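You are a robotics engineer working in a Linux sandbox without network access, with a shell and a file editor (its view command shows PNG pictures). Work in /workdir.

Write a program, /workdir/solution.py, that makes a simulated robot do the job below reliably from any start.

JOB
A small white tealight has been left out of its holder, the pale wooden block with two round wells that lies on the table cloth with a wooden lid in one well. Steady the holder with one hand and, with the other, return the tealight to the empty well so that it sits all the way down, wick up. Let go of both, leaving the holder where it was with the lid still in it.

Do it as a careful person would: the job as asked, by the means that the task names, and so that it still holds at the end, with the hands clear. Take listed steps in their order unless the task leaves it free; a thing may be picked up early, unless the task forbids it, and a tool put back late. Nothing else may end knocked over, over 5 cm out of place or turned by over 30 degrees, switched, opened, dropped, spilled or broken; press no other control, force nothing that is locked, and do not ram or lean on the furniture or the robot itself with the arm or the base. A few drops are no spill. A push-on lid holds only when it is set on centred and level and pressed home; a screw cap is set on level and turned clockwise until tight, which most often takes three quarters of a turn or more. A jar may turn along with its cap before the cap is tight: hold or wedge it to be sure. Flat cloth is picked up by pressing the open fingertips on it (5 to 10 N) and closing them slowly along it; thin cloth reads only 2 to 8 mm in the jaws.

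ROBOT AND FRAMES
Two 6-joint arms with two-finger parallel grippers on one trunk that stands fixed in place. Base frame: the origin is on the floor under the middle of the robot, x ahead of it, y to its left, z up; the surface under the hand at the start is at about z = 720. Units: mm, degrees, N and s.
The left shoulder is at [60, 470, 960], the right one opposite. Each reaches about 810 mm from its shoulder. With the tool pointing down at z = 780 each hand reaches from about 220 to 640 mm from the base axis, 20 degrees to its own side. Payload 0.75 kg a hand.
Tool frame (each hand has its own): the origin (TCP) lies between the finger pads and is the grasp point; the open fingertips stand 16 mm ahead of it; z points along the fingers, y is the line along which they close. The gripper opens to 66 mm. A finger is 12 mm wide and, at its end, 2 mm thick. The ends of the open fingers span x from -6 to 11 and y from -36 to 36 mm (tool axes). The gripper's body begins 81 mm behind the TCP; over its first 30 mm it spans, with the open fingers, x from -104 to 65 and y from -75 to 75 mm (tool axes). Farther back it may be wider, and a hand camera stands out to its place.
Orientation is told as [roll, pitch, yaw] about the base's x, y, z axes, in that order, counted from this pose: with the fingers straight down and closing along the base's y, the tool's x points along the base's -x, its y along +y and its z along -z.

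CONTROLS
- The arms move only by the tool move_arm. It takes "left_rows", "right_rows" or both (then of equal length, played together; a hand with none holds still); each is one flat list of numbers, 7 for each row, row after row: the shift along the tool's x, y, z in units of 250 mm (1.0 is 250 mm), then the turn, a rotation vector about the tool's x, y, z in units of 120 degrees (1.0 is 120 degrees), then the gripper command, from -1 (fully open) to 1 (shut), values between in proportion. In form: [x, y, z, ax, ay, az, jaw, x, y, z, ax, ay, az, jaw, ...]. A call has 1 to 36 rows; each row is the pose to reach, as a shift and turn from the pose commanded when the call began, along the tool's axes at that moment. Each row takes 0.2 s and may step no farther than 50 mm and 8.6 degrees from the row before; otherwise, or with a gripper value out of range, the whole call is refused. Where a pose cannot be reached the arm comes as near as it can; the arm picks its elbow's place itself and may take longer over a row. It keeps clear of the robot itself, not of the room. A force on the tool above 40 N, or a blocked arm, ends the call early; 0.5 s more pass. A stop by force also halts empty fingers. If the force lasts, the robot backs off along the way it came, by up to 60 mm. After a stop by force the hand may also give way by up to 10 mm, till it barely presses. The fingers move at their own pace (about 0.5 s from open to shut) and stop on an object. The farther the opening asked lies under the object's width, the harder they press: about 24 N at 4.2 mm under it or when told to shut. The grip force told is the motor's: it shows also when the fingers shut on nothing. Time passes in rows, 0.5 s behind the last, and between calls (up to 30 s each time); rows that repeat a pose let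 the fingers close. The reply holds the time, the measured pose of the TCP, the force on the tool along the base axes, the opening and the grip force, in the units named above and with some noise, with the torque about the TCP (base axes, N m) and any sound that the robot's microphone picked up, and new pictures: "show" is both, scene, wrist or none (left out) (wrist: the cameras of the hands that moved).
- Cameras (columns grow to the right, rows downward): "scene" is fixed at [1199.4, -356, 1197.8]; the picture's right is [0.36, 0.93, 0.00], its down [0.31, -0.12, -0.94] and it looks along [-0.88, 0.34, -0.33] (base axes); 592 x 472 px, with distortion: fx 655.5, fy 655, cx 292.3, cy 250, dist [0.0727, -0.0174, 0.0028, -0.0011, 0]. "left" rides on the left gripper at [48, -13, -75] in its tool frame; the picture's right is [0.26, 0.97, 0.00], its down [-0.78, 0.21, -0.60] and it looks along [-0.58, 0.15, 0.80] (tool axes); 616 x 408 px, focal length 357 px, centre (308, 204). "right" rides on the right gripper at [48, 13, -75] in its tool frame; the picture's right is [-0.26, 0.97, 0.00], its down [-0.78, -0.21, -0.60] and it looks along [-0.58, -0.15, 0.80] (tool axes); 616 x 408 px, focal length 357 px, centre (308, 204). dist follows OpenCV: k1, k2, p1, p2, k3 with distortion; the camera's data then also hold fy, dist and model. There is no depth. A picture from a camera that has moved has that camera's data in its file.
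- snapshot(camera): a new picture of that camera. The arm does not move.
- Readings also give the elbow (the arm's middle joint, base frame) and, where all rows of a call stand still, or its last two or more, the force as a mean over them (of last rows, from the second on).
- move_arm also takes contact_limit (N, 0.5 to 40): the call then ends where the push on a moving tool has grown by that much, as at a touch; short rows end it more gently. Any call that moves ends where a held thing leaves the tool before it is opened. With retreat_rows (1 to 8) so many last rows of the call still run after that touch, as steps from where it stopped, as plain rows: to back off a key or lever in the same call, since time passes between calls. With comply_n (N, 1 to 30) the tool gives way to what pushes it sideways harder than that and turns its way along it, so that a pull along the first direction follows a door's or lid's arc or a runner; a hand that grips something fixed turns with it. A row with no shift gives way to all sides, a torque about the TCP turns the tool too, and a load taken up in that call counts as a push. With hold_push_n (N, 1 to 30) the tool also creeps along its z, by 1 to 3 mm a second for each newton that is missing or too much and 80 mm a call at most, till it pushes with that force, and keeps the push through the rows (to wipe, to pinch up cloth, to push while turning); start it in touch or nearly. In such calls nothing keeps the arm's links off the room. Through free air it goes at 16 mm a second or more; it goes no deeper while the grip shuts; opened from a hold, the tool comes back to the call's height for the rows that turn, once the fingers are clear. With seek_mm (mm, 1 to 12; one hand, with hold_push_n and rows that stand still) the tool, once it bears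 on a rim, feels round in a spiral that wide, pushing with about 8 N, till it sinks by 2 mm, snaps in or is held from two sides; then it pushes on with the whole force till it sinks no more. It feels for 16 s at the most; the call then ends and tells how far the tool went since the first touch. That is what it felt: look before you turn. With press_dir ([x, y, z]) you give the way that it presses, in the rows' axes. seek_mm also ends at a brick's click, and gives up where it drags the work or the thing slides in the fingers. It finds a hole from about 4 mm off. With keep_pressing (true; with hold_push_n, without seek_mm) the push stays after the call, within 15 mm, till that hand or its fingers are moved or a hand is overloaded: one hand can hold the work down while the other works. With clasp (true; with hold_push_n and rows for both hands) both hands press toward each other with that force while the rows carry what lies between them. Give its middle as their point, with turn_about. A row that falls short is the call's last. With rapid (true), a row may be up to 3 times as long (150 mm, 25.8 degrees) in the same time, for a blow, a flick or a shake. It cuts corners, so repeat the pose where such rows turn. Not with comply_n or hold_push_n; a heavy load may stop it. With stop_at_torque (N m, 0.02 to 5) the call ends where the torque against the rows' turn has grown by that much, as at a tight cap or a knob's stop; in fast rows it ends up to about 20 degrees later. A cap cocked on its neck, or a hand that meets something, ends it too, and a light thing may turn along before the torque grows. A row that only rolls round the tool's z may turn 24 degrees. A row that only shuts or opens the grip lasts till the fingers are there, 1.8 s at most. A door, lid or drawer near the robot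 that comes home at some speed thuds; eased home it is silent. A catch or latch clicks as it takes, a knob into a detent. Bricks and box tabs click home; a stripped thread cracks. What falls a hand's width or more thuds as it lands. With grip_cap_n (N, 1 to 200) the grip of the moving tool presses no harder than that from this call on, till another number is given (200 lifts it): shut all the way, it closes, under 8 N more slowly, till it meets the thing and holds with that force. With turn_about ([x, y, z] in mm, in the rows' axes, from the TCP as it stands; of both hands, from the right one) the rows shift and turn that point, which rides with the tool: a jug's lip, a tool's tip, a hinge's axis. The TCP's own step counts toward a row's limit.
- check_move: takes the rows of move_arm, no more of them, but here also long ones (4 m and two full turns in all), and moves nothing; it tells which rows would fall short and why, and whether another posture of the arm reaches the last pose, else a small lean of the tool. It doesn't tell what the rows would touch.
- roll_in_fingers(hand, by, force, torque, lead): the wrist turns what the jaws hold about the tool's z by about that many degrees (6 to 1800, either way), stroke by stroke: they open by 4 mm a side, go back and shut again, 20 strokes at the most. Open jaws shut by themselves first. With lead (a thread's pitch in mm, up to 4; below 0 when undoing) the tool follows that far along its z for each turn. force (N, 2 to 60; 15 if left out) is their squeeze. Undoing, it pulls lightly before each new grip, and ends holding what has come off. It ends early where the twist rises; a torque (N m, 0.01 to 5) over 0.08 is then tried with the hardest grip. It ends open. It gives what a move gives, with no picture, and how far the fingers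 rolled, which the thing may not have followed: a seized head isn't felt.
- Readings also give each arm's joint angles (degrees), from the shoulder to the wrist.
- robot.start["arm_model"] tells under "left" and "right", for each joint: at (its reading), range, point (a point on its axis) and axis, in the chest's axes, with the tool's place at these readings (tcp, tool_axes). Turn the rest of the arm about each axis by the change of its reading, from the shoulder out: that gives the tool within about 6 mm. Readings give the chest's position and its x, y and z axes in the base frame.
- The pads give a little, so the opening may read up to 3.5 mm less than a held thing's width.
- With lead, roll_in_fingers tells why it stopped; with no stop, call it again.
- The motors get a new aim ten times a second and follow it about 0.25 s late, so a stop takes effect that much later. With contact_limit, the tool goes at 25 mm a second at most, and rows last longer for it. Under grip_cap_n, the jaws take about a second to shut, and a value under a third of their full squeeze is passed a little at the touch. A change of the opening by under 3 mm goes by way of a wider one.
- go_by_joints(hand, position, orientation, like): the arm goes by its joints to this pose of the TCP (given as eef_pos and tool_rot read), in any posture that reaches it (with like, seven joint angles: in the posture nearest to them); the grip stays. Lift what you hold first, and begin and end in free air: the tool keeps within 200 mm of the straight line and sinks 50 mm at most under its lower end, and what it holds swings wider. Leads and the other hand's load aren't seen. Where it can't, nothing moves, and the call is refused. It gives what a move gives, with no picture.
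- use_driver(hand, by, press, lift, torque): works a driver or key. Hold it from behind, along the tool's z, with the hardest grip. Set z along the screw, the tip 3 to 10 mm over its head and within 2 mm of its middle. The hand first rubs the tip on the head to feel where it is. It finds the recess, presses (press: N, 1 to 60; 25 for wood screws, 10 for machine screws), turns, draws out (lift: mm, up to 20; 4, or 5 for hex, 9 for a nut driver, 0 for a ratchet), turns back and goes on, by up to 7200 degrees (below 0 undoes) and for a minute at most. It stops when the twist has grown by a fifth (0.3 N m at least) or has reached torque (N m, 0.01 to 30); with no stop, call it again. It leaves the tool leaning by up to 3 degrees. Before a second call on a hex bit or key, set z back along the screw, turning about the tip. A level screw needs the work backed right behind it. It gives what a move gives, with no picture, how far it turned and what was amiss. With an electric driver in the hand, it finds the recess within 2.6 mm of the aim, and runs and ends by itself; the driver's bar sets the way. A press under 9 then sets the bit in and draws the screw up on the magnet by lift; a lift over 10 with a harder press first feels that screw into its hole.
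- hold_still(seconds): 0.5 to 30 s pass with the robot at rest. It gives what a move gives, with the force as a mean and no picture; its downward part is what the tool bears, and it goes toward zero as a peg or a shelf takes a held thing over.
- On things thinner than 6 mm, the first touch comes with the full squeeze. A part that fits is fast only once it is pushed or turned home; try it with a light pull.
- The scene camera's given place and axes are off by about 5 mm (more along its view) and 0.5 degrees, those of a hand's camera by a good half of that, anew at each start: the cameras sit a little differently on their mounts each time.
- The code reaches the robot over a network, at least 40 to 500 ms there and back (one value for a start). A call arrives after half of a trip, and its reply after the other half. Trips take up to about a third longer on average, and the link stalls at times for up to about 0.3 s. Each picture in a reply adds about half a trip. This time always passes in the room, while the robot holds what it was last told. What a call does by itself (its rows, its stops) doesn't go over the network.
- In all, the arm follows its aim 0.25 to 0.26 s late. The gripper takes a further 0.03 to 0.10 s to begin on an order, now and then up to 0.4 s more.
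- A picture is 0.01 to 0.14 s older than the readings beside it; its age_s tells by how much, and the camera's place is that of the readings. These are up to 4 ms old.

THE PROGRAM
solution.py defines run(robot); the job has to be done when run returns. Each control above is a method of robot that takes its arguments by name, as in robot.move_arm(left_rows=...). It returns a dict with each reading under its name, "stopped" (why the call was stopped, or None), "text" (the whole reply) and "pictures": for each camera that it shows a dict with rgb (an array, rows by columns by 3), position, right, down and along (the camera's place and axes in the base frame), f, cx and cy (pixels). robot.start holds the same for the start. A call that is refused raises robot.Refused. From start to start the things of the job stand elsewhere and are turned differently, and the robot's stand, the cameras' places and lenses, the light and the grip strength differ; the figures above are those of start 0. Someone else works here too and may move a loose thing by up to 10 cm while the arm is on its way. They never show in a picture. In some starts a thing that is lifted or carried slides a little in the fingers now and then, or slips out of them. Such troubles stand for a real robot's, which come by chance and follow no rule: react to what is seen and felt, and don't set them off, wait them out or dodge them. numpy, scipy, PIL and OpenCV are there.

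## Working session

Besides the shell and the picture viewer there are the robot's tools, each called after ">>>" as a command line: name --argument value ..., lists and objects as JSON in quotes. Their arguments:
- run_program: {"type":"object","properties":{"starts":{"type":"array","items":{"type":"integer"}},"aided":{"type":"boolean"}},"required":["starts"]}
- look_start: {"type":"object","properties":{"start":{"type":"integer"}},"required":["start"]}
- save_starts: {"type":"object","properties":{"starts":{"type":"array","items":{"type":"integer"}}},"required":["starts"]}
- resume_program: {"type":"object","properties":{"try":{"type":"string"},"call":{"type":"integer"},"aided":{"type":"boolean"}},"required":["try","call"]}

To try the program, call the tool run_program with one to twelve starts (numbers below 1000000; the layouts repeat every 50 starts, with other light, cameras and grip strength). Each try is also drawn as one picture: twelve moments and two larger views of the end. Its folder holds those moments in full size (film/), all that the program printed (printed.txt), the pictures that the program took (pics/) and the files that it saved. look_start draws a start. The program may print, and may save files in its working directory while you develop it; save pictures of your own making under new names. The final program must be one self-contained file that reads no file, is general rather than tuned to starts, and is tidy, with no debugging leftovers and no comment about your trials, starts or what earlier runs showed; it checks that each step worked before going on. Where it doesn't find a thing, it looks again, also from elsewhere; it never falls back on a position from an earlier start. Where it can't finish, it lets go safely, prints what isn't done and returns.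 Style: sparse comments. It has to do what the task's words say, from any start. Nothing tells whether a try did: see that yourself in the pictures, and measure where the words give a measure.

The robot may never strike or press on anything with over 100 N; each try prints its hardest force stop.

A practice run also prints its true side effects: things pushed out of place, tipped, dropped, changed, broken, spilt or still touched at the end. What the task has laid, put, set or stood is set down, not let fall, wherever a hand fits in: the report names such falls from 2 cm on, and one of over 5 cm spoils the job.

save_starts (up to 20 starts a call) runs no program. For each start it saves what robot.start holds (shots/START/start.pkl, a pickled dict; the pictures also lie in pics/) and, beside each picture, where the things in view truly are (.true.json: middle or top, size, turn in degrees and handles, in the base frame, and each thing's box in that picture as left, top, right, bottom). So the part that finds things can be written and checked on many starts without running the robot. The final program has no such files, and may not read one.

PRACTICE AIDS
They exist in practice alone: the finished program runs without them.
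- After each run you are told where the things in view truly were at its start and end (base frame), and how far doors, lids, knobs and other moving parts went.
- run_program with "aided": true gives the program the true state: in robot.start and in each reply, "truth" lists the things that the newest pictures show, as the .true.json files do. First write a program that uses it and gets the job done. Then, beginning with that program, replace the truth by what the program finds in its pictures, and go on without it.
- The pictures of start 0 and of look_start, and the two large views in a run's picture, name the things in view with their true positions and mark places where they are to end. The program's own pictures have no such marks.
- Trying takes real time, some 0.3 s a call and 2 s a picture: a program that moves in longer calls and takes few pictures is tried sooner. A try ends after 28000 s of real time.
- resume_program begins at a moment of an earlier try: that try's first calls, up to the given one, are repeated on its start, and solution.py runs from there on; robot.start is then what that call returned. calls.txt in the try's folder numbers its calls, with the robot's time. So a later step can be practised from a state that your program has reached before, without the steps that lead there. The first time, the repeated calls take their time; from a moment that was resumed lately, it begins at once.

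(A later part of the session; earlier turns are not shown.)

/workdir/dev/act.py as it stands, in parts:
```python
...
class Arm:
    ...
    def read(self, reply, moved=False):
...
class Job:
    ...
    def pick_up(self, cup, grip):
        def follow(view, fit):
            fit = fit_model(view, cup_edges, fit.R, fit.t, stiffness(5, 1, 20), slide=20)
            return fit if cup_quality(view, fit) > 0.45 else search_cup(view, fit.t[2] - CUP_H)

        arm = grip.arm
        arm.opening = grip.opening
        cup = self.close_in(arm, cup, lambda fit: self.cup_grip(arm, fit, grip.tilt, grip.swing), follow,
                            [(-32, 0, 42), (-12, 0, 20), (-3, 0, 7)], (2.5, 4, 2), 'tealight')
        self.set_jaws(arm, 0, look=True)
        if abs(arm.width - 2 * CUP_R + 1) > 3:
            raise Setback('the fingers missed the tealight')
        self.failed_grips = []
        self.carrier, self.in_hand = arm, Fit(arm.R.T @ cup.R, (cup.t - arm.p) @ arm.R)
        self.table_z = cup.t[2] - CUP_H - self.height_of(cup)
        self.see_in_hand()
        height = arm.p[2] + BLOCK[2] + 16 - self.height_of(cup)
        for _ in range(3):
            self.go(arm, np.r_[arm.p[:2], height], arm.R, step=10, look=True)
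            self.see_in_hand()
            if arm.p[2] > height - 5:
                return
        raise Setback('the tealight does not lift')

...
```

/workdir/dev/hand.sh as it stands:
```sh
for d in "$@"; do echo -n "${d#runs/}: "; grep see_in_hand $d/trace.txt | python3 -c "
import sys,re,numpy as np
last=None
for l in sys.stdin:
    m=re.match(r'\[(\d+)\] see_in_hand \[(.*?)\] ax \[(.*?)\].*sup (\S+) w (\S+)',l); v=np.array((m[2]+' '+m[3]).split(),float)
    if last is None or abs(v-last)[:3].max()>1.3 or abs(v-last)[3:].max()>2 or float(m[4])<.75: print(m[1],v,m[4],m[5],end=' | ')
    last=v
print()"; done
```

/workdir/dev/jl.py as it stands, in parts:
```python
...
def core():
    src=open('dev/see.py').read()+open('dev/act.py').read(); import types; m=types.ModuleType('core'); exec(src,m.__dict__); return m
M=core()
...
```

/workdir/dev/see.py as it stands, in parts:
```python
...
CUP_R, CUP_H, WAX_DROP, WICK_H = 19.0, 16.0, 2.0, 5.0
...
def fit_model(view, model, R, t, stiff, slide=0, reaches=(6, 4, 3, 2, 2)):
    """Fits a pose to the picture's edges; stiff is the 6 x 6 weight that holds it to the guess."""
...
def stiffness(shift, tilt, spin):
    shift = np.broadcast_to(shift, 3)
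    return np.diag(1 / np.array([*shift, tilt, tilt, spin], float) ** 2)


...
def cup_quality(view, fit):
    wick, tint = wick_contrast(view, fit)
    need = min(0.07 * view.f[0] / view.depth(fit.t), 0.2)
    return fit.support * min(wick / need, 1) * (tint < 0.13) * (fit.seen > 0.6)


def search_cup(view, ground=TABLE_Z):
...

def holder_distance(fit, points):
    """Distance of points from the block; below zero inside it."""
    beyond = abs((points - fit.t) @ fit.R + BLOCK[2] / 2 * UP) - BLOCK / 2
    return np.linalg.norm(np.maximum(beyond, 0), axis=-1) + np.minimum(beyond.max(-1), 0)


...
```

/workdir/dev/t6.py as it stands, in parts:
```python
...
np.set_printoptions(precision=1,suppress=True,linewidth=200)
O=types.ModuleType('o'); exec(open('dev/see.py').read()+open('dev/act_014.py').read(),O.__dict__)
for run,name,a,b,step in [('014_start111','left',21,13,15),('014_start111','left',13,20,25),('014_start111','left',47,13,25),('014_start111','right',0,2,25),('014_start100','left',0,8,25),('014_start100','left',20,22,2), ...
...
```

>>> run_program --starts '[0,24,14,22,7,18,8,9,1,21]' --aided true

```text
start 0: the program ran to its end; ended at 163 s after 64 calls; force stops 0; side effects: none; picture: runs/038_start0/film.png
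truly, at the start (base frame, mm): wooden holder block middle [420.0, -50.0, 736.0], turned -90.0 degrees; tealight middle [337.0, 59.0, 728.0], turned -14.0 degrees; block top [420.0, -29.0, 735.0], turned -90.0 degrees; round wooden lid middle [420.0, -72.0, 740.0], turned -90.0 degrees; beeswax block middle [650.0, -230.0, 732.0], turned -78.0 degrees; foil wrapping sheet middle [410.0, -450.0, 721.0], its own corners [[338.0, -355.0, 721.0], [324.0, -534.0, 720.0], [484.0, -545.0, 720.0], [495.0, -367.0, 721.0]], 100% lying open; felt waxing block middle [600.0, 180.0, 735.0], turned -98.0 degrees; sanding block middle [670.0, -100.0, 735.0], turned -15.0 degrees
truly, at the end (base frame, mm): wooden holder block middle [422.0, -49.0, 736.0], turned -90.0 degrees; tealight middle [421.0, -28.0, 743.0], turned 91.0 degrees; block top [422.0, -28.0, 735.0], turned -90.0 degrees; round wooden lid middle [422.0, -71.0, 740.0], turned -90.0 degrees; foil wrapping sheet middle [410.0, -450.0, 721.0], its own corners [[338.0, -355.0, 721.0], [324.0, -534.0, 720.0], [484.0, -545.0, 720.0], [495.0, -367.0, 721.0]], 100% lying open; beeswax block middle [650.0, -230.0, 732.0], turned -78.0 degrees; felt waxing block middle [600.0, 180.0, 735.0], turned -98.0 degrees; sanding block middle [670.0, -100.0, 735.0], turned -15.0 degrees
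SPOT 0 [590.8 119.6 739.7] [12.2 50.  36.3  3.8 87.4]
SECOND at 22 {'teal': ([596.0, 116.0, 728.0], 61.0), 'felt': ([600.0, 180.0, 735.0], -98.0)}
The tealight sits in its well.

start 24: the program ran to its end; ended at 193 s after 80 calls; force stops 0; side effects: none; picture: runs/038_start24/film.png
truly, at the start (base frame, mm): wooden holder block middle [370.0, -50.0, 736.0], turned -90.0 degrees; tealight middle [329.0, 109.0, 728.0], turned -149.0 degrees; block top [370.0, -29.0, 735.0], turned -90.0 degrees; round wooden lid middle [370.0, -72.0, 740.0], turned -90.0 degrees; felt waxing block middle [550.0, 180.0, 735.0], turned -98.0 degrees; beeswax block middle [600.0, -230.0, 732.0], turned -78.0 degrees; sanding block middle [620.0, -100.0, 735.0], turned -15.0 degrees; foil wrapping sheet middle [360.0, -450.0, 721.0], its own corners [[288.0, -355.0, 721.0], [274.0, -534.0, 720.0], [434.0, -545.0, 720.0], [445.0, -367.0, 721.0]], 100% lying open
truly, at the end (base frame, mm): wooden holder block middle [370.0, -50.0, 736.0], turned -91.0 degrees; tealight middle [370.0, -28.0, 743.0], turned -157.0 degrees; block top [370.0, -28.0, 735.0], turned -91.0 degrees; round wooden lid middle [370.0, -71.0, 740.0], turned -91.0 degrees; felt waxing block middle [550.0, 180.0, 735.0], turned -98.0 degrees; beeswax block middle [600.0, -230.0, 732.0], turned -78.0 degrees; sanding block middle [620.0, -100.0, 735.0], turned -15.0 degrees; foil wrapping sheet middle [360.0, -450.0, 721.0], its own corners [[288.0, -355.0, 721.0], [274.0, -534.0, 720.0], [434.0, -545.0, 720.0], [445.0, -367.0, 721.0]], 100% lying open
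prep the tealight is no longer where it was
SPOT 0 [540.9 127.9 733.4] [  1.  -60.   30.5  10.4  22.7]
SECOND at 29 {'teal': ([539.0, 125.0, 728.0], 165.0), 'felt': ([550.0, 180.0, 735.0], -98.0)}
The tealight sits in its well.

start 14: the program ran to its end; ended at 169 s after 80 calls; force stops 0; side effects: none; picture: runs/038_start14/film.png
truly, at the start (base frame, mm): wooden holder block middle [420.0, -100.0, 736.0], turned -90.0 degrees; tealight middle [525.0, 100.0, 728.0], turned 4.0 degrees; block top [420.0, -79.0, 735.0], turned -90.0 degrees; round wooden lid middle [420.0, -122.0, 740.0], turned -90.0 degrees; felt waxing block middle [600.0, 130.0, 735.0], turned -98.0 degrees; sanding block middle [670.0, -150.0, 735.0], turned -15.0 degrees; beeswax block middle [650.0, -280.0, 732.0], turned -78.0 degrees; foil wrapping sheet middle [410.0, -500.0, 721.0], its own corners [[338.0, -405.0, 721.0], [324.0, -584.0, 720.0], [484.0, -595.0, 720.0], [495.0, -417.0, 721.0]], 100% lying open
truly, at the end (base frame, mm): wooden holder block middle [419.0, -100.0, 736.0], turned -90.0 degrees; tealight middle [420.0, -79.0, 743.0], turned -23.0 degrees; block top [419.0, -79.0, 735.0], turned -90.0 degrees; round wooden lid middle [419.0, -122.0, 740.0], turned -90.0 degrees; felt waxing block middle [600.0, 130.0, 735.0], turned -98.0 degrees; sanding block middle [670.0, -150.0, 735.0], turned -15.0 degrees; beeswax block middle [650.0, -280.0, 732.0], turned -78.0 degrees; foil wrapping sheet middle [410.0, -500.0, 721.0], its own corners [[338.0, -405.0, 721.0], [324.0, -584.0, 720.0], [484.0, -595.0, 720.0], [495.0, -417.0, 721.0]], 100% lying open
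truly, parts that move: inspection lamp switch slides from 0 (shut) to 2 (open) mm: -0 at the start, -0 to -0 on the way, -0 at the end
prep the tealight is no longer where it was
SPOT 1 [547.5 132.1 734.3] [  0.    0.   31.9  18.2 104. ]
SECOND at 27 {'teal': ([541.0, 120.0, 728.0], 0.0), 'felt': ([600.0, 130.0, 735.0], -98.0)}
The tealight sits in its well.

start 22: the program ran to its end; ended at 176 s after 73 calls; force stops 0; side effects: none; picture: runs/038_start22/film.png
truly, at the start (base frame, mm): wooden holder block middle [420.0, -50.0, 736.0], turned -90.0 degrees; tealight middle [543.0, 95.0, 728.0], turned -174.0 degrees; block top [420.0, -29.0, 735.0], turned -90.0 degrees; round wooden lid middle [420.0, -72.0, 740.0], turned -90.0 degrees; felt waxing block middle [600.0, 180.0, 735.0], turned -98.0 degrees
truly, at the end (base frame, mm): wooden holder block middle [420.0, -50.0, 736.0], turned -90.0 degrees; tealight middle [420.0, -29.0, 743.0], turned -158.0 degrees; block top [420.0, -28.0, 735.0], turned -90.0 degrees; round wooden lid middle [420.0, -71.0, 740.0], turned -89.0 degrees; felt waxing block middle [600.0, 180.0, 735.0], turned -98.0 degrees
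truly, parts that move: inspection lamp switch slides from 0 (shut) to 2 (open) mm: -0 at the start, -0 to -0 on the way, -0 at the end
SPOT 2 [554.1 118.5 737.3] [  0.5  30.   30.7   9.  103.5]
SECOND at 22 {'teal': ([554.0, 122.0, 728.0], -140.0), 'felt': ([600.0, 180.0, 735.0], -98.0)}
Looking again: the tealight sits badly in the fingers
The tealight sits in its well.

start 7: the program ran to its end; ended at 237 s after 86 calls; force stops 0; side effects: none; picture: runs/038_start7/film.png
truly, at the start (base frame, mm): wooden holder block middle [420.0, -100.0, 736.0], turned -90.0 degrees; tealight middle [453.0, 96.0, 728.0], turned -22.0 degrees; block top [420.0, -79.0, 735.0], turned -90.0 degrees; round wooden lid middle [420.0, -122.0, 740.0], turned -90.0 degrees; felt waxing block middle [600.0, 130.0, 735.0], turned -98.0 degrees
truly, at the end (base frame, mm): wooden holder block middle [421.0, -100.0, 736.0], turned -90.0 degrees; tealight middle [421.0, -79.0, 743.0], turned -45.0 degrees; block top [421.0, -79.0, 735.0], turned -90.0 degrees; round wooden lid middle [421.0, -122.0, 740.0], turned -90.0 degrees
truly, parts that move: inspection lamp switch slides from 0 (shut) to 2 (open) mm: -0 at the start, -0 to -0 on the way, -0 at the end
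SPOT 3 [617.1  71.9 737.3] [ 11.2 -20.   38.    4.    7.4]
SECOND at 22 {'teal': ([616.0, 70.0, 728.0], -34.0), 'felt': ([600.0, 130.0, 735.0], -98.0)}
Looking again: the tealight is no longer where it was
The tealight sits in its well.

start 18: the program ran to its end; ended at 185 s after 78 calls; force stops 0; side effects: none; picture: runs/038_start18/film.png
truly, at the start (base frame, mm): wooden holder block middle [420.0, -50.0, 736.0], turned -90.0 degrees; tealight middle [495.0, 132.0, 728.0], turned -109.0 degrees; block top [420.0, -29.0, 735.0], turned -90.0 degrees; round wooden lid middle [420.0, -72.0, 740.0], turned -90.0 degrees; felt waxing block middle [600.0, 180.0, 735.0], turned -98.0 degrees; sanding block middle [670.0, -100.0, 735.0], turned -15.0 degrees; beeswax block middle [650.0, -230.0, 732.0], turned -78.0 degrees
truly, at the end (base frame, mm): wooden holder block middle [427.0, -49.0, 736.0], turned -88.0 degrees; tealight middle [426.0, -28.0, 743.0], turned -123.0 degrees; block top [426.0, -28.0, 735.0], turned -88.0 degrees; round wooden lid middle [428.0, -71.0, 740.0], turned -89.0 degrees; felt waxing block middle [600.0, 180.0, 735.0], turned -98.0 degrees; sanding block middle [670.0, -100.0, 735.0], turned -15.0 degrees; beeswax block middle [650.0, -230.0, 732.0], turned -78.0 degrees; foil wrapping sheet middle [410.0, -450.0, 721.0], its own corners [[338.0, -355.0, 721.0], [324.0, -534.0, 720.0], [484.0, -545.0, 720.0], [495.0, -367.0, 721.0]], 100% lying open
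truly, parts that move: inspection lamp switch slides from 0 (shut) to 2 (open) mm: -0 at the start, -0 to -0 on the way, -0 at the end
SPOT 3 [614.1 118.8 736.3] [  0.5 -30.   29.7  13.7  19.6]
SECOND at 22 {'teal': ([615.0, 119.0, 728.0], -133.0), 'felt': ([600.0, 180.0, 735.0], -98.0)}
The tealight sits in its well.

start 8: the program ran to its end; ended at 199 s after 85 calls; force stops 0; side effects: none; picture: runs/038_start8/film.png
truly, at the start (base frame, mm): wooden holder block middle [420.0, -100.0, 736.0], turned -90.0 degrees; tealight middle [357.0, 25.0, 728.0], turned 154.0 degrees; block top [420.0, -79.0, 735.0], turned -90.0 degrees; round wooden lid middle [420.0, -122.0, 740.0], turned -90.0 degrees; felt waxing block middle [600.0, 130.0, 735.0], turned -98.0 degrees; foil wrapping sheet middle [410.0, -500.0, 721.0], its own corners [[338.0, -405.0, 721.0], [324.0, -584.0, 720.0], [484.0, -595.0, 720.0], [495.0, -417.0, 721.0]], 100% lying open; beeswax block middle [650.0, -280.0, 732.0], turned -78.0 degrees; sanding block middle [670.0, -150.0, 735.0], turned -15.0 degrees
truly, at the end (base frame, mm): wooden holder block middle [423.0, -101.0, 736.0], turned -90.0 degrees; tealight middle [422.0, -78.0, 743.0], turned 155.0 degrees; block top [422.0, -79.0, 735.0], turned -90.0 degrees; round wooden lid middle [423.0, -122.0, 740.0], turned -89.0 degrees; foil wrapping sheet middle [410.0, -500.0, 721.0], its own corners [[338.0, -405.0, 721.0], [324.0, -584.0, 720.0], [484.0, -595.0, 720.0], [495.0, -417.0, 721.0]], 100% lying open; beeswax block middle [650.0, -280.0, 732.0], turned -78.0 degrees; sanding block middle [670.0, -150.0, 735.0], turned -15.0 degrees
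truly, parts that move: inspection lamp switch slides from 0 (shut) to 2 (open) mm: -0 at the start, -0 to -0 on the way, -0 at the end
SPOT 4 [549.1 163.6 736.5] [  0.    0.   32.5  20.2 117.5]
SECOND at 22 {'teal': ([544.0, 151.0, 728.0], 176.0), 'felt': ([600.0, 130.0, 735.0], -98.0)}
The tealight sits in its well.

start 9: the program ran to its end; ended at 227 s after 83 calls; force stops 0; side effects: none; picture: runs/038_start9/film.png
truly, at the start (base frame, mm): wooden holder block middle [420.0, -50.0, 736.0], turned -90.0 degrees; tealight middle [461.0, 29.0, 728.0], turned -179.0 degrees; block top [420.0, -29.0, 735.0], turned -90.0 degrees; round wooden lid middle [420.0, -72.0, 740.0], turned -90.0 degrees; beeswax block middle [650.0, -230.0, 732.0], turned -78.0 degrees; sanding block middle [670.0, -100.0, 735.0], turned -15.0 degrees; foil wrapping sheet middle [410.0, -450.0, 721.0], its own corners [[338.0, -355.0, 721.0], [324.0, -534.0, 720.0], [484.0, -545.0, 720.0], [495.0, -367.0, 721.0]], 100% lying open; felt waxing block middle [600.0, 180.0, 735.0], turned -98.0 degrees
truly, at the end (base frame, mm): wooden holder block middle [421.0, -50.0, 736.0], turned -90.0 degrees; tealight middle [420.0, -28.0, 743.0], turned -173.0 degrees; block top [421.0, -28.0, 735.0], turned -90.0 degrees; round wooden lid middle [421.0, -71.0, 740.0], turned -89.0 degrees; beeswax block middle [650.0, -230.0, 732.0], turned -78.0 degrees; sanding block middle [670.0, -100.0, 735.0], turned -15.0 degrees; foil wrapping sheet middle [410.0, -450.0, 721.0], its own corners [[338.0, -355.0, 721.0], [324.0, -534.0, 720.0], [484.0, -545.0, 720.0], [495.0, -367.0, 721.0]], 100% lying open; felt waxing block middle [600.0, 180.0, 735.0], turned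 -98.0 degrees
truly, parts that move: inspection lamp switch slides from 0 (shut) to 2 (open) mm: -0 at the start, -0 to -0 on the way, -0 at the end
prep the tealight is no longer where it was
SPOT 4 [539.7 202.1 737.2] [  0.    0.   30.   21.7 118.8]
SECOND at 28 {'teal': ([543.0, 207.0, 728.0], -150.0), 'felt': ([600.0, 180.0, 735.0], -98.0)}
The tealight sits in its well.

start 1: the program ran to its end; ended at 181 s after 64 calls; force stops 0; side effects: none; picture: runs/038_start1/film.png
truly, at the start (base frame, mm): wooden holder block middle [420.0, -100.0, 736.0], turned -90.0 degrees; tealight middle [373.0, 40.0, 728.0], turned -68.0 degrees; block top [420.0, -79.0, 735.0], turned -90.0 degrees; round wooden lid middle [420.0, -122.0, 740.0], turned -90.0 degrees; felt waxing block middle [600.0, 130.0, 735.0], turned -98.0 degrees; beeswax block middle [650.0, -280.0, 732.0], turned -78.0 degrees; sanding block middle [670.0, -150.0, 735.0], turned -15.0 degrees; foil wrapping sheet middle [410.0, -500.0, 721.0], its own corners [[338.0, -405.0, 721.0], [324.0, -584.0, 720.0], [484.0, -595.0, 720.0], [495.0, -417.0, 721.0]], 100% lying open
truly, at the end (base frame, mm): wooden holder block middle [420.0, -100.0, 736.0], turned -90.0 degrees; tealight middle [421.0, -78.0, 743.0], turned -69.0 degrees; block top [420.0, -79.0, 735.0], turned -90.0 degrees; round wooden lid middle [421.0, -122.0, 740.0], turned -90.0 degrees; felt waxing block middle [603.0, 137.0, 735.0], turned -100.0 degrees; beeswax block middle [650.0, -280.0, 732.0], turned -78.0 degrees; sanding block middle [670.0, -150.0, 735.0], turned -15.0 degrees; foil wrapping sheet middle [410.0, -500.0, 721.0], its own corners [[338.0, -405.0, 721.0], [324.0, -584.0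, 720.0], [484.0, -595.0, 720.0], [495.0, -417.0, 721.0]], 100% lying open
truly, parts that move: inspection lamp switch slides from 0 (shut) to 2 (open) mm: -0 at the start, -0 to -0 on the way, -0 at the end
prep the tealight is no longer where it was
SPOT 5 [593.6  78.  737. ] [23.9 40.  38.1 -2.1 77.6]
SECOND at 28 {'teal': ([593.0, 73.0, 728.0], -21.0), 'felt': ([601.0, 134.0, 735.0], -99.0)}
The tealight sits in its well.

start 21: the program ran to its end; ended at 255 s after 101 calls; force stops 0; side effects: none; picture: runs/038_start21/film.png
truly, at the start (base frame, mm): wooden holder block middle [370.0, -50.0, 736.0], turned -90.0 degrees; tealight middle [251.0, 78.0, 728.0], turned 94.0 degrees; block top [370.0, -29.0, 735.0], turned -90.0 degrees; felt waxing block middle [550.0, 180.0, 735.0], turned -98.0 degrees; round wooden lid middle [370.0, -72.0, 740.0], turned -90.0 degrees; sanding block middle [620.0, -100.0, 735.0], turned -15.0 degrees; beeswax block middle [600.0, -230.0, 732.0], turned -78.0 degrees
truly, at the end (base frame, mm): wooden holder block middle [369.0, -49.0, 736.0], turned -91.0 degrees; tealight middle [369.0, -28.0, 743.0], turned 16.0 degrees; block top [369.0, -28.0, 735.0], turned -91.0 degrees; felt waxing block middle [554.0, 181.0, 735.0], turned -93.0 degrees; round wooden lid middle [369.0, -71.0, 740.0], turned -91.0 degrees; sanding block middle [620.0, -100.0, 735.0], turned -15.0 degrees; beeswax block middle [600.0, -230.0, 732.0], turned -78.0 degrees
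truly, parts that move: inspection lamp switch slides from 0 (shut) to 2 (open) mm: -0 at the start, -0 to -0 on the way, -0 at the end
SPOT 5 [540.2 127.5 736.1] [  9.  -60.   28.2   5.5  24.5]
SECOND at 22 {'teal': ([540.0, 131.0, 728.0], 121.0), 'felt': ([550.0, 180.0, 735.0], -98.0)}
Looking again: the tealight is no longer where it was
Looking again: the tealight is no longer where it was
Looking again: the tealight is no longer where it was
The tealight sits in its well.
```

```bash
cd /workdir && for r in 0 24 14 22 7 18 8 9 1 21; do echo "== $r"; sed -n '/SECOND/,$p' runs/038_start$r/trace.txt | grep "plan_grip\|Looking\|enter_well\|STOP" | cut -c1-90 | tr '\n' ' '; echo; done; sed -n '/SECOND/,$p' runs/038_start21/trace.txt | grep -v "follow\|FOOT\|see_in" | sed -n 15,85p | cut -c1-130
```

```text
== 0
[31] plan_grip (4.3, 'left', True, (31, -45, 58)) [44] enter_well False [51] enter_well True 
== 24
[38] plan_grip (3.5, 'left', True, (31, -60, 58)) [49] enter_well False [56] enter_well False [65] enter_well True 
== 14
[36] plan_grip (0.1, 'left', True, (33, 0, 58)) [47] enter_well False [56] enter_well False [65] enter_well True 
== 22
[31] plan_grip (0.5, 'left', True, (31, 0, 48)) Looking again: the tealight sits badly in the fingers [47] plan_grip (0.0, 'left', True, (31, 0, 58)) [60] enter_well True 
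== 7
[44] plan_grip (4.7, 'left', True, (43, -30, 58)) Looking again: the tealight is no longer where it was [52] plan_grip (5.2, 'left', True, (35, -15, 58)) [71] enter_well True 
== 18
[44] plan_grip (2.1, 'left', True, (35, -30, 58)) [63] enter_well True 
== 8
[44] plan_grip (0.1, 'left', True, (33, 0, 58)) [62] enter_well False [70] enter_well True 
== 9
[49] plan_grip (0.0, 'left', True, (31, 0, 58)) [68] enter_well True 
== 1
[37] plan_grip (6.7, 'left', True, (43, 30, 48)) [49] enter_well True 
== 21
[44] plan_grip (3.8, 'left', True, (31, -60, 58)) Looking again: the tealight is no longer where it was [52] plan_grip (5.1, 'left', True, (31, -60, 58)) Looking again: the tealight is no longer where it was [60] plan_grip (6.2, 'left', True, (31, -60, 58)) Looking again: the tealight is no longer where it was [68] plan_grip (7.1, 'left', True, (33, 75, 58)) [86] enter_well True 
[30] go left [355.5  -1.1 793. ] miss [-0.7 -1.5 -0.1] [-0.2 -0.3 -0. ] q5 17
[30] inspect_holder [370.9 -49.6 748. ] ax [-0.3 -2.1] 0.94/0.89
   seated False [-0.2  0.2 -4.8] 0.10 [26.  39.3]
      truth 32 [('woo', [370.0, -50.0, 736.0], 0), ('tea', [540.0, 131.0, 728.0], 0)]
[32] set_jaws right 66.0 -> 66.1
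[33] go right [ 365.7 -106.   791.3] miss [-0.6 -0.2 -2.3] [ 0.   0.4 -0. ] q5 43
[34] go right [ 370.  -176.   859.3] miss [-1.   0.2  1.2] [ 0.5 -0.   0. ] q5 50
[35] go left [384.1 161.9 967.8] miss [ 1.5  2.2 -1.2] [-0.6  0.2  0.2] q5 79
[36] go right [ 331.7 -121.6 1030. ] miss [ 0.1 -0.7  0.3] [-0.5 -0.2 -0.1] q5 91
[38] go left [235. 350. 970.] miss [-0.8  0.3  2.2] [-0.3 -0.   0.1] q5 85
[39] go left [384.1 161.9 967.8] miss [-0.6 -1.  -0.3] [ 0.1 -0.  -0.4] q5 80
[40] go right [ 235. -350.  970.] miss [-0.3  0.4 -0.6] [ 0.3 -0.4 -0.1] q5 85
[41] go right [ 331.7 -121.6 1030. ] miss [ 0.1 -0.1 -1.3] [-0.5  0.4  0.3] q5 92
[42] go left [274.  200.5 870. ] miss [-0.4 -1.5  1.8] [ 0.1 -0.  -0. ] q5 12
[43] go left [428.8 185.  870. ] miss [-1.2  2.2 -1.6] [-0.   0.4  0.2] q5 19
[43] find tealight [540.1 131.3 730.2] ax [ 0.1 -2.3] 0.93/0.97
[44] go left [482.9 171.6 805.2] miss [ 1.4 -0.  -0.5] [ 0.1 -0.1 -0. ] q5 14
[44] sight_cup [539.7 130.1 731.9] ax [ 0.3 -2.3] 0.88/0.90
[44] plan_grip (3.8, 'left', True, (31, -60, 58))
[45] go left [542.7 164.1 785.1] miss [-0.  -1.6 -1.9] [-0.3  0.4 -0.1] q5 57
[46] go left [539.1 144.6 763.8] miss [ 0.3  1.1 -0.3] [ 0.1 -0.   0. ] q5 55
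[47] go left [538.8 136.  751. ] miss [-0.4 -0.  -0.8] [ 0.2 -0.1  0.2] q5 54
[48] go left [538.9 133.2 744.2] miss [ 1.  -0.9 -0.2] [-0.1 -0.1 -0.1] q5 54
Looking again: the tealight is no longer where it was
[49] set_jaws left 58 -> 57.7
[50] go left [539.3 131.8 820. ] miss [ 1.2 -0.1  0.9] [ 0.1 -0.5  0. ] q5 60
[51] go left [354.9  -1.3 794.8] miss [ 0.7  2.9 -1.5] [ 0.7 -0.1  0. ] q5 18
[51] inspect_holder [370.8 -49.6 748. ] ax [-0.3 -1.7] 0.98/0.88
   seated False [-0.1  0.3  5.4] 0.11 [ 8.5 45.3]
[52] go left [482.5 170.6 806.9] miss [-3.1 -1.9  0.1] [-0.6  0.4  0.1] q5 14
[52] sight_cup [539.5 130.  732. ] ax [ 0.5 -2.3] 0.91/0.91
[52] plan_grip (5.1, 'left', True, (31, -60, 58))
[53] go left [542.6 163.9 785.1] miss [-0.4 -0.1 -0.7] [0.1 0.5 0. ] q5 57
[54] go left [539.  144.9 763.4] miss [ 1.5  0.2 -0. ] [ 0.  -0.1 -0.3] q5 55
[55] go left [538.9 136.3 751. ] miss [-0.2 -0.6 -1. ] [ 0.1 -0.2  0.1] q5 54
[56] go left [538.8 133.3 744.2] miss [ 0.9 -0.8  0.1] [-0.3 -0.1  0.1] q5 54
Looking again: the tealight is no longer where it was
[57] set_jaws left 58 -> 57.7
[58] go left [539.6 133.  820. ] miss [-1.2  1.  -2.3] [ 0.2  0.5 -0. ] q5 60
[59] go left [354.9  -1.3 794.6] miss [ 3.5  2.4 -0.4] [ 0.3 -1.   0.4] q5 17
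[59] inspect_holder [371.  -49.7 747.9] ax [-0.3 -1.7] 0.97/0.84
   seated False [-0.1  0.2  5.5] 0.11 [ 8.5 45.5]
[60] go left [482.4 170.5 807. ] miss [-2.2 -2.7  1.1] [-0.4  0.6 -0.2] q5 15
[60] sight_cup [539.7 129.8 731.7] ax [ 0.4 -2.2] 0.91/0.90
[60] plan_grip (6.2, 'left', True, (31, -60, 58))
[61] go left [542.8 163.9 784.8] miss [ 0.4 -1.  -1.6] [-0.2  0.5  0.1] q5 57
[62] go left [539.  144.5 763.6] miss [1.5 0.9 0.2] [ 0.3 -0.1 -0.2] q5 55
[63] go left [538.9 136.2 750.8] miss [-0.7 -0.8 -0. ] [-0.3 -0.1 -0. ] q5 54
[64] go left [538.8 133.2 744.1] miss [0.2 0.4 0.2] [0.1 0.  0. ] q5 54
Looking again: the tealight is no longer where it was
[65] set_jaws left 58 -> 57.7
[66] go left [539.  133.8 820. ] miss [-1.   0.2 -3. ] [ 0.1  0.2 -0.2] q5 60
[67] go left [355.   -1.5 794.5] miss [3.2 2.1 0.1] [ 0.2 -1.   0.2] q5 17
[67] inspect_holder [370.9 -49.5 748. ] ax [-0.2 -1.7] 0.96/0.85
   seated False [-0.3  0.5  5.2] 0.10 [ 8.9 45.3]
[68] go left [482.6 170.3 806.7] miss [-1.5 -2.8  0.7] [-0.5  0.3 -0.1] q5 14
[68] sight_cup [539.8 129.6 731.7] ax [ 0.5 -2.1] 0.91/0.90
[68] plan_grip (7.1, 'left', True, (33, 75, 58))
[69] go left [510.7 105.7 782.8] miss [ 1.2  1.4 -1.5] [ 0.4  0.2 -0.2] q5 72
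[70] go left [530.2 122.5 769.4] miss [ 0.2 -2.7 -0.4] [-0.3 -0.  -0. ] q5 70
[71] go left [537.1 127.6 756.2] miss [-0.4  0.9  0.9] [-0.  -0.1  0.5] q5 69
[72] go left [539.6 129.2 749.5] miss [-0.6  1.  -0.9] [ 0.3  0.1 -0.3] q5 68
[72] close_in [543.1 132.2 739.4] ax [-0.6 -1.7] 0.94/0.92
      truth 73 [('woo', [370.0, -50.0, 736.0], 0), ('tea', [540.0, 131.0, 729.0], 0)]
[73] set_jaws left 0 -> 36.7
      truth 74 [('woo', [370.0, -50.0, 736.0], 0), ('tea', [540.0, 133.0, 775.0], 0)]
[74] go left [539.1 129.8 798.5] miss [-0.3  2.  -3.3] [ 0.5 -0.1  0.1] q5 72
      truth 75 [('woo', [370.0, -50.0, 736.0], 0), ('tea', [374.0, 59.0, 783.0], 1)]
[75] go left [370.5  62.6 792.8] miss [ 0.8 -0.3  4.8] [-0.3 -0.3  0.2] q5 10
      truth 76 [('woo', [370.0, -50.0, 736.0], 0), ('tea', [374.0, 58.0, 784.0], 1)]
[76] go right [ 365.8 -161.8  817.8] miss [-1.1  1.8  2.4] [ 0.3  0.5 -0.1] q5 48
```

```bash
cd /workdir && sed -n '/SECOND/,$p' runs/038_start18/trace.txt | grep -v "follow\|see_in" | sed -n 15,85p | cut -c1-170
```

```text
[30] inspect_holder [423.1 -52.5 751.4] ax [-1.  -0.7] 0.94/0.87
   seated False [-0.   0.2 -5. ] 0.10 [18.  39.4]
      truth 32 [('woo', [423.0, -50.0, 736.0], 0), ('tea', [615.0, 119.0, 728.0], 0)]
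[32] set_jaws right 66.0 -> 66.0
[33] go right [ 428.5 -108.8  795.8] miss [-1.5  1.6 -1. ] [0.2 0.5 0.1] q5 45
[34] go right [ 425.5 -177.2  863.7] miss [0.  0.6 1.5] [ 0.  -0.3  0.2] q5 51
[35] go left [360.2 211.1 947.3] miss [-1.1  0.7 -0.9] [-0.4  0.5 -0.5] q5 72
[36] go right [ 341.  -120.  1010.9] miss [ 0.9 -0.7 -1.7] [-0.6 -0.3 -0.2] q5 88
[38] go left [235. 350. 970.] miss [ 1.4 -1.2  1.4] [-0.2 -0.6  0.2] q5 85
[39] go left [360.2 211.1 947.3] miss [-0.7 -0.5  0.9] [-0.3 -0.1 -0.4] q5 72
[40] go right [ 235. -350.  970.] miss [0.1 0.3 0.3] [ 0.6 -0.4 -0.4] q5 85
[41] go right [ 341.  -120.  1010.9] miss [-1.6  0.8 -2.9] [-0.3  0.5  0.2] q5 88
[42] go left [274.  200.5 870. ] miss [-0.1  0.8  0.3] [ 0.4 -0.1  0.3] q5 12
[43] go left [428.8 185.  870. ] miss [-2.7  0.5 -3.2] [-0.   0.8 -0. ] q5 19
[43] find tealight [617.  116.7 736.9] ax [-0.4  0.2] 0.84/1.00
[44] go left [557.9 154.2 811.9] miss [ 1.3 -0.4 -1.7] [ 0.3  0.2 -0.1] q5 26
[44] sight_cup [616.2 117.4 735.9] ax [-1.2 -0.5] 0.93/1.00
[44] plan_grip (2.1, 'left', True, (35, -30, 58))
[45] go left [598.8 150.7 787.4] miss [ 0.2 -1.3 -1.6] [-0.2  0.4 -0.1] q5 37
[46] go left [606.9 133.2 764.6] miss [-0.2  0.9  0. ] [-0.   0.1  0.2] q5 37
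[47] go left [610.8 125.3 751.9] miss [ 0.3 -0.  -0.3] [ 0.1 -0.4 -0.4] q5 37
[48] go left [612.  123.8 745.4] miss [ 0.6 -1.2  0.7] [-0.2  0.   0.4] q5 36
[48] close_in [614.8 117.9 735.8] ax [-1.  -0.6] 0.75/1.00
      truth 49 [('woo', [423.0, -50.0, 736.0], 0), ('tea', [616.0, 120.0, 729.0], 0)]
[49] set_jaws left 0 -> 36.6
      truth 50 [('woo', [423.0, -50.0, 736.0], 0), ('tea', [614.0, 120.0, 775.0], 0)]
[50] go left [613.  122.6 795.4] miss [-2.7  0.8 -3.1] [ 0.2  0.5 -0.4] q5 40
      truth 51 [('woo', [423.0, -50.0, 736.0], 0), ('tea', [426.0, 60.0, 780.0], 1)]
[51] go left [416.7  60.4 794.8] miss [4.7 0.4 3.1] [ 0.4 -1.1  0.3] q5 9
      truth 52 [('woo', [423.0, -50.0, 736.0], 0), ('tea', [426.0, 59.0, 781.0], 1)]
[52] go right [ 424.1 -165.2  820. ] miss [0.8 0.9 0.7] [ 0.3  0.2 -0.1] q5 49
[52] search_holder [433.3 -48.  756.2] ax [-0.7 -0.7] 1.00/0.87
      truth 53 [('woo', [423.0, -50.0, 736.0], 0), ('tea', [426.0, 59.0, 782.0], 1)]
[53] go right [ 432.8 -126.   788.7] miss [-1.  -0.1 -0.2] [ 0.   0.  -0.3] q5 47
[54] go right [431.6 -99.2 765.3] miss [-1.   0.7 -0.4] [-0.2  0.2  0.3] q5 45
      truth 55 [('woo', [423.0, -50.0, 736.0], 0), ('tea', [426.0, 59.0, 783.0], 1)]
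[55] go right [431.1 -83.2 751.1] miss [ 0.8 -1.2 -0.9] [-0.5  0.   0.2] q5 44
[55] close_in [430.8 -48.2 755.5] ax [-0.9 -0.9] 0.99/1.00
      truth 56 [('woo', [426.0, -49.0, 737.0], 0), ('tea', [426.0, 59.0, 783.0], 1)]
[56] set_jaws right 0 -> 44.5
      truth 57 [('woo', [426.0, -49.0, 737.0], 0), ('tea', [421.0, -19.0, 774.0], 1)]
[57] go left [417.3 -18.4 793.8] miss [-0.2  1.3 -2.1] [0.1 0.1 0.1] q5 18
[57] bring_over_well ((-8, 4, 16), 15) FOOT [-9.7  2.  14.1] tilt 0.6 H [425.7 -52.3 751.4] ax [-0.8 -0.2] 0.87/0.32
      truth 58 [('woo', [426.0, -49.0, 737.0], 0), ('tea', [424.0, -23.0, 770.0], 1)]
[58] go left [420.1 -20.8 787.6] miss [-0.1 -0.6  0.1] [-0.  -0.1 -0. ] q5 18
[58] bring_over_well ((-5, 2.2, 10),) FOOT [-4.6  2.1 10.1] tilt 0.5 H [425.3 -52.1 751.5] ax [-0.8 -0.3] 0.78/0.32
      truth 59 [('woo', [426.0, -49.0, 737.0], 0), ('tea', [424.0, -26.0, 766.0], 1)]
[59] go left [420.1 -23.8 783.1] miss [-0.   0.2  0.8] [-0.2  0.4  0.1] q5 18
[59] bring_over_well ((-2.6, 0.8, 5.5),) FOOT [-2.6  0.8  6.2] tilt 0.4 H [425.4 -51.9 751.5] ax [-0.8 -0.3] 0.90/0.32
      truth 60 [('woo', [426.0, -49.0, 737.0], 0), ('tea', [425.0, -27.0, 760.0], 1)]
[60] go left [420.4 -25.4 779.7] miss [ 0.8 -0.1 -1.3] [0. 0. 0.] q5 18
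[60] bring_over_well ((-1, 0, 2),) FOOT [-0.3  0.6  0.1] tilt 0.6 H [425.  -51.7 752.1] ax [-0.6 -0.4] 0.95/0.24
      truth 61 [('woo', [426.0, -49.0, 737.0], 0), ('tea', [425.0, -28.0, 759.0], 1)]
[61] go left [420.7 -25.9 776.3] miss [ 0.2 -0.4  0.9] [-0.1 -0.1 -0. ] q5 18
[61] bring_over_well ((-0.3, 0, -2.0), 1.5) FOOT [ 0.2 -0.4 -0.7] tilt 0.7 H [425.7 -51.8 751.9] ax [-0.5 -0.4] 0.92/0.22
      truth 62 [('woo', [426.0, -49.0, 737.0], 0), ('tea', [425.0, -27.0, 757.0], 1)]
[62] go left [421.  -25.6 775.4] miss [-0.5  0.5  0.1] [ 0.2 -0.1 -0. ] q5 17
[62] bring_over_well ((-0.3, 0, -2.5), 1.5) FOOT [-2.5 -0.4 -2.2] tilt 0.3 H [425.6 -51.9 752.1] ax [-0.6 -0.4] 0.85/0.21
      truth 63 [('woo', [427.0, -50.0, 737.0], 0), ('tea', [427.0, -29.0, 755.0], 1)]
[63] go left [422.1 -26.7 771.7] miss [ 0.8 -1.   1.4] [0.  0.  0.1] q5 18
[63] bring_over_well ((-0.3, 0, -6.0), 1.5) FOOT [-0.7 -0.4 -4.6] tilt 0.3 H [427.  -52.7 752. ] ax [-0.5 -0.4] 0.86/0.24
[63] enter_well True
      truth 64 [('woo', [427.0, -50.0, 737.0], 0), ('tea', [427.0, -29.0, 744.0], 0)]
[64] set_jaws left 50 -> 50.6
      truth 65 [('woo', [427.0, -50.0, 737.0], 0), ('tea', [426.0, -28.0, 744.0], 0)]
[65] go left [422.8 -28.1 798.2] miss [-0.6  0.9 -1.9] [ 0.1  0.2 -0.1] q5 20
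[66] set_jaws left 56 -> 55.5
      truth 67 [('woo', [427.0, -49.0, 737.0], 0), ('tea', [426.0, -28.0, 744.0], 0)]
[67] go left [422.8 -27.3 820. ] miss [-0.5  0.4 -1.3] [0.  0.1 0.1] q5 23
[68] go left [407.9  -5.7 798.2] miss [-0.4 -0.1  1.6] [-0.2  0.1 -0.2] q5 23
[68] inspect_holder [426.6 -51.7 751.9] ax [-1.  -0.4] 0.90/0.87
```

```bash
cd /workdir && python3 - <<'EOF'
s=open('dev/see.py').read(); a=open('dev/act.py').read()
def rep(t,o,n):
    assert t.count(o)==1,o
    return t.replace(o,n)
a=rep(a,"""        def follow(view, fit):
            fit = fit_model(view, cup_edges, fit.R, fit.t, stiffness(5, 1, 20), slide=20)
            return fit if cup_quality(view, fit) > 0.45 else search_cup(view, fit.t[2] - CUP_H)

""","")
a=rep(a,"grip.swing), follow,\n","grip.swing), follow_cup,\n")
s=rep(s,"def holder_distance(fit, points):",'''def follow_cup(view, guess):
    fit = fit_model(view, cup_edges, guess.R, guess.t, stiffness(5, 1, 20), slide=20)
    return fit if cup_quality(view, fit) > 0.45 else search_cup(view, guess.t[2] - CUP_H)


def holder_distance(fit, points):''')
open('dev/see.py','w').write(s); open('dev/act.py','w').write(a)
EOF
sh dev/hand.sh runs/038_start22; sed -n '/SECOND/,$p' runs/038_start7/trace.txt | grep -A8 "44. plan_grip" | cut -c1-130; python3 dev/pic.py runs/038_start7 44 45; cp /tmp/a.png /tmp/b.png; python3 dev/pic.py runs/038_start21 47 48; python3 -c "
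import cv2,numpy as np; cv2.imwrite('/tmp/a.png',np.vstack([cv2.imread('/tmp/b.png')[:410],cv2.imread('/tmp/a.png')[:410]]))"
```

```text
038_start22: 11 [  3.5   0.2  11.3 -29.6   0.2] 0.84 36.6 | 36 [  0.5   0.6   8.3 -29.    0. ] 0.84 36.6 | 52 [  2.6   0.4   9.8 -29.4  -0.4] 0.88 36.6 | 59 [  2.9   0.5   9.2 -29.3  -0.2] 0.70 36.6 | 60 [  3.1   0.5   9.3 -29.4  -0.1] 0.71 36.6 | 
[44] plan_grip (4.7, 'left', True, (43, -30, 58))
[45] go left [601.4 109.4 787.5] miss [-0.6 -2.2  1.5] [-0.6 -0.2 -0.1] q5 34
[46] go left [610.5  88.6 768.5] miss [ 0.3  1.8 -2. ] [0.4 0.1 0.1] q5 35
[47] go left [613.8  80.9 755.7] miss [-1.1  0.9 -1.8] [0.2 0.4 0.2] q5 35
[48] go left [615.2  78.7 748.9] miss [ 0.6 -0.4  0.8] [-0.1 -0.2 -0.1] q5 35
Looking again: the tealight is no longer where it was
[49] set_jaws left 58 -> 57.7
[50] go left [616.1  78.1 820. ] miss [0.5 0.3 0.9] [ 0.2 -0.1  0.1] q5 39
      truth 51 [('woo', [420.0, -100.0, 736.0], 0)]
```

View /tmp/a.png

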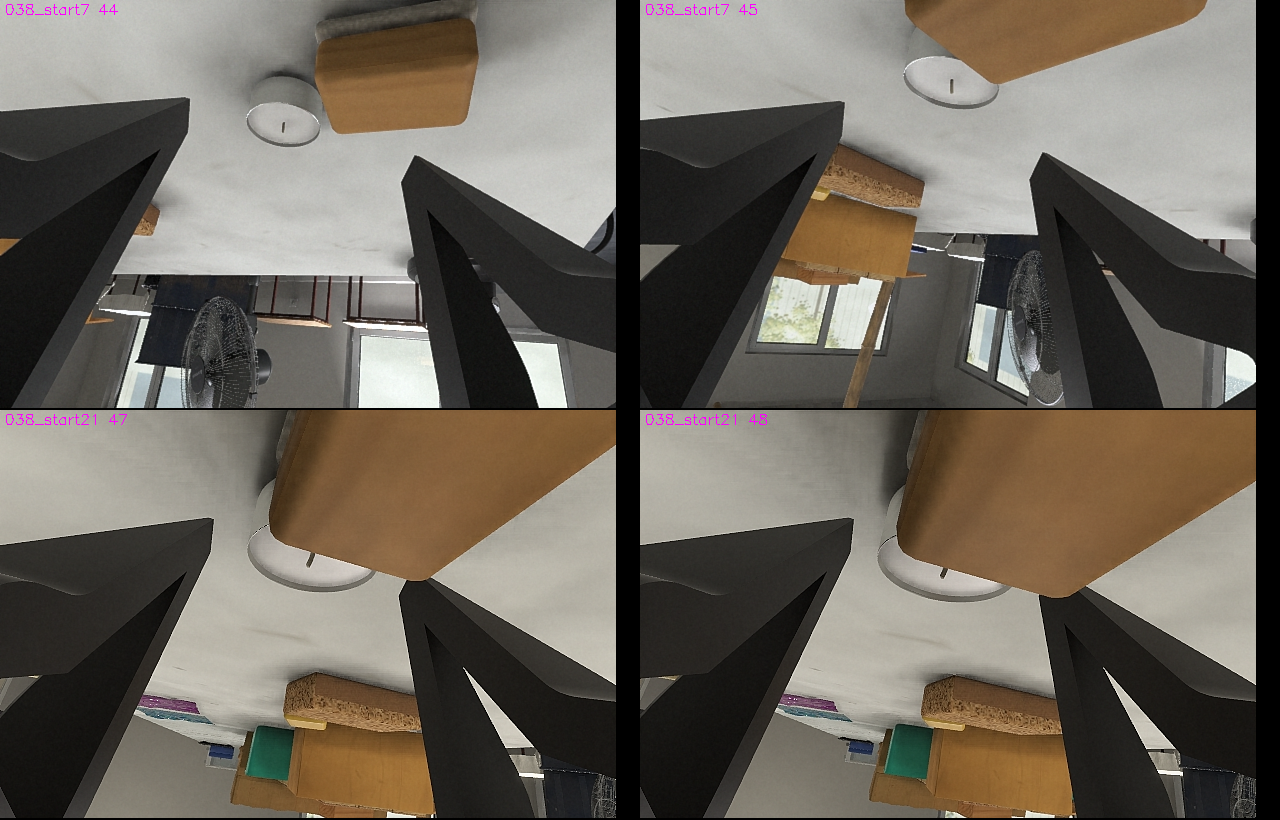

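```bash
cd /workdir && cat dev/see.py dev/act.py dev/wrap.py dev/x5.py > solution.py && python3 -c "import ast;ast.parse(open('solution.py').read())"
```

```text
(no output)
```

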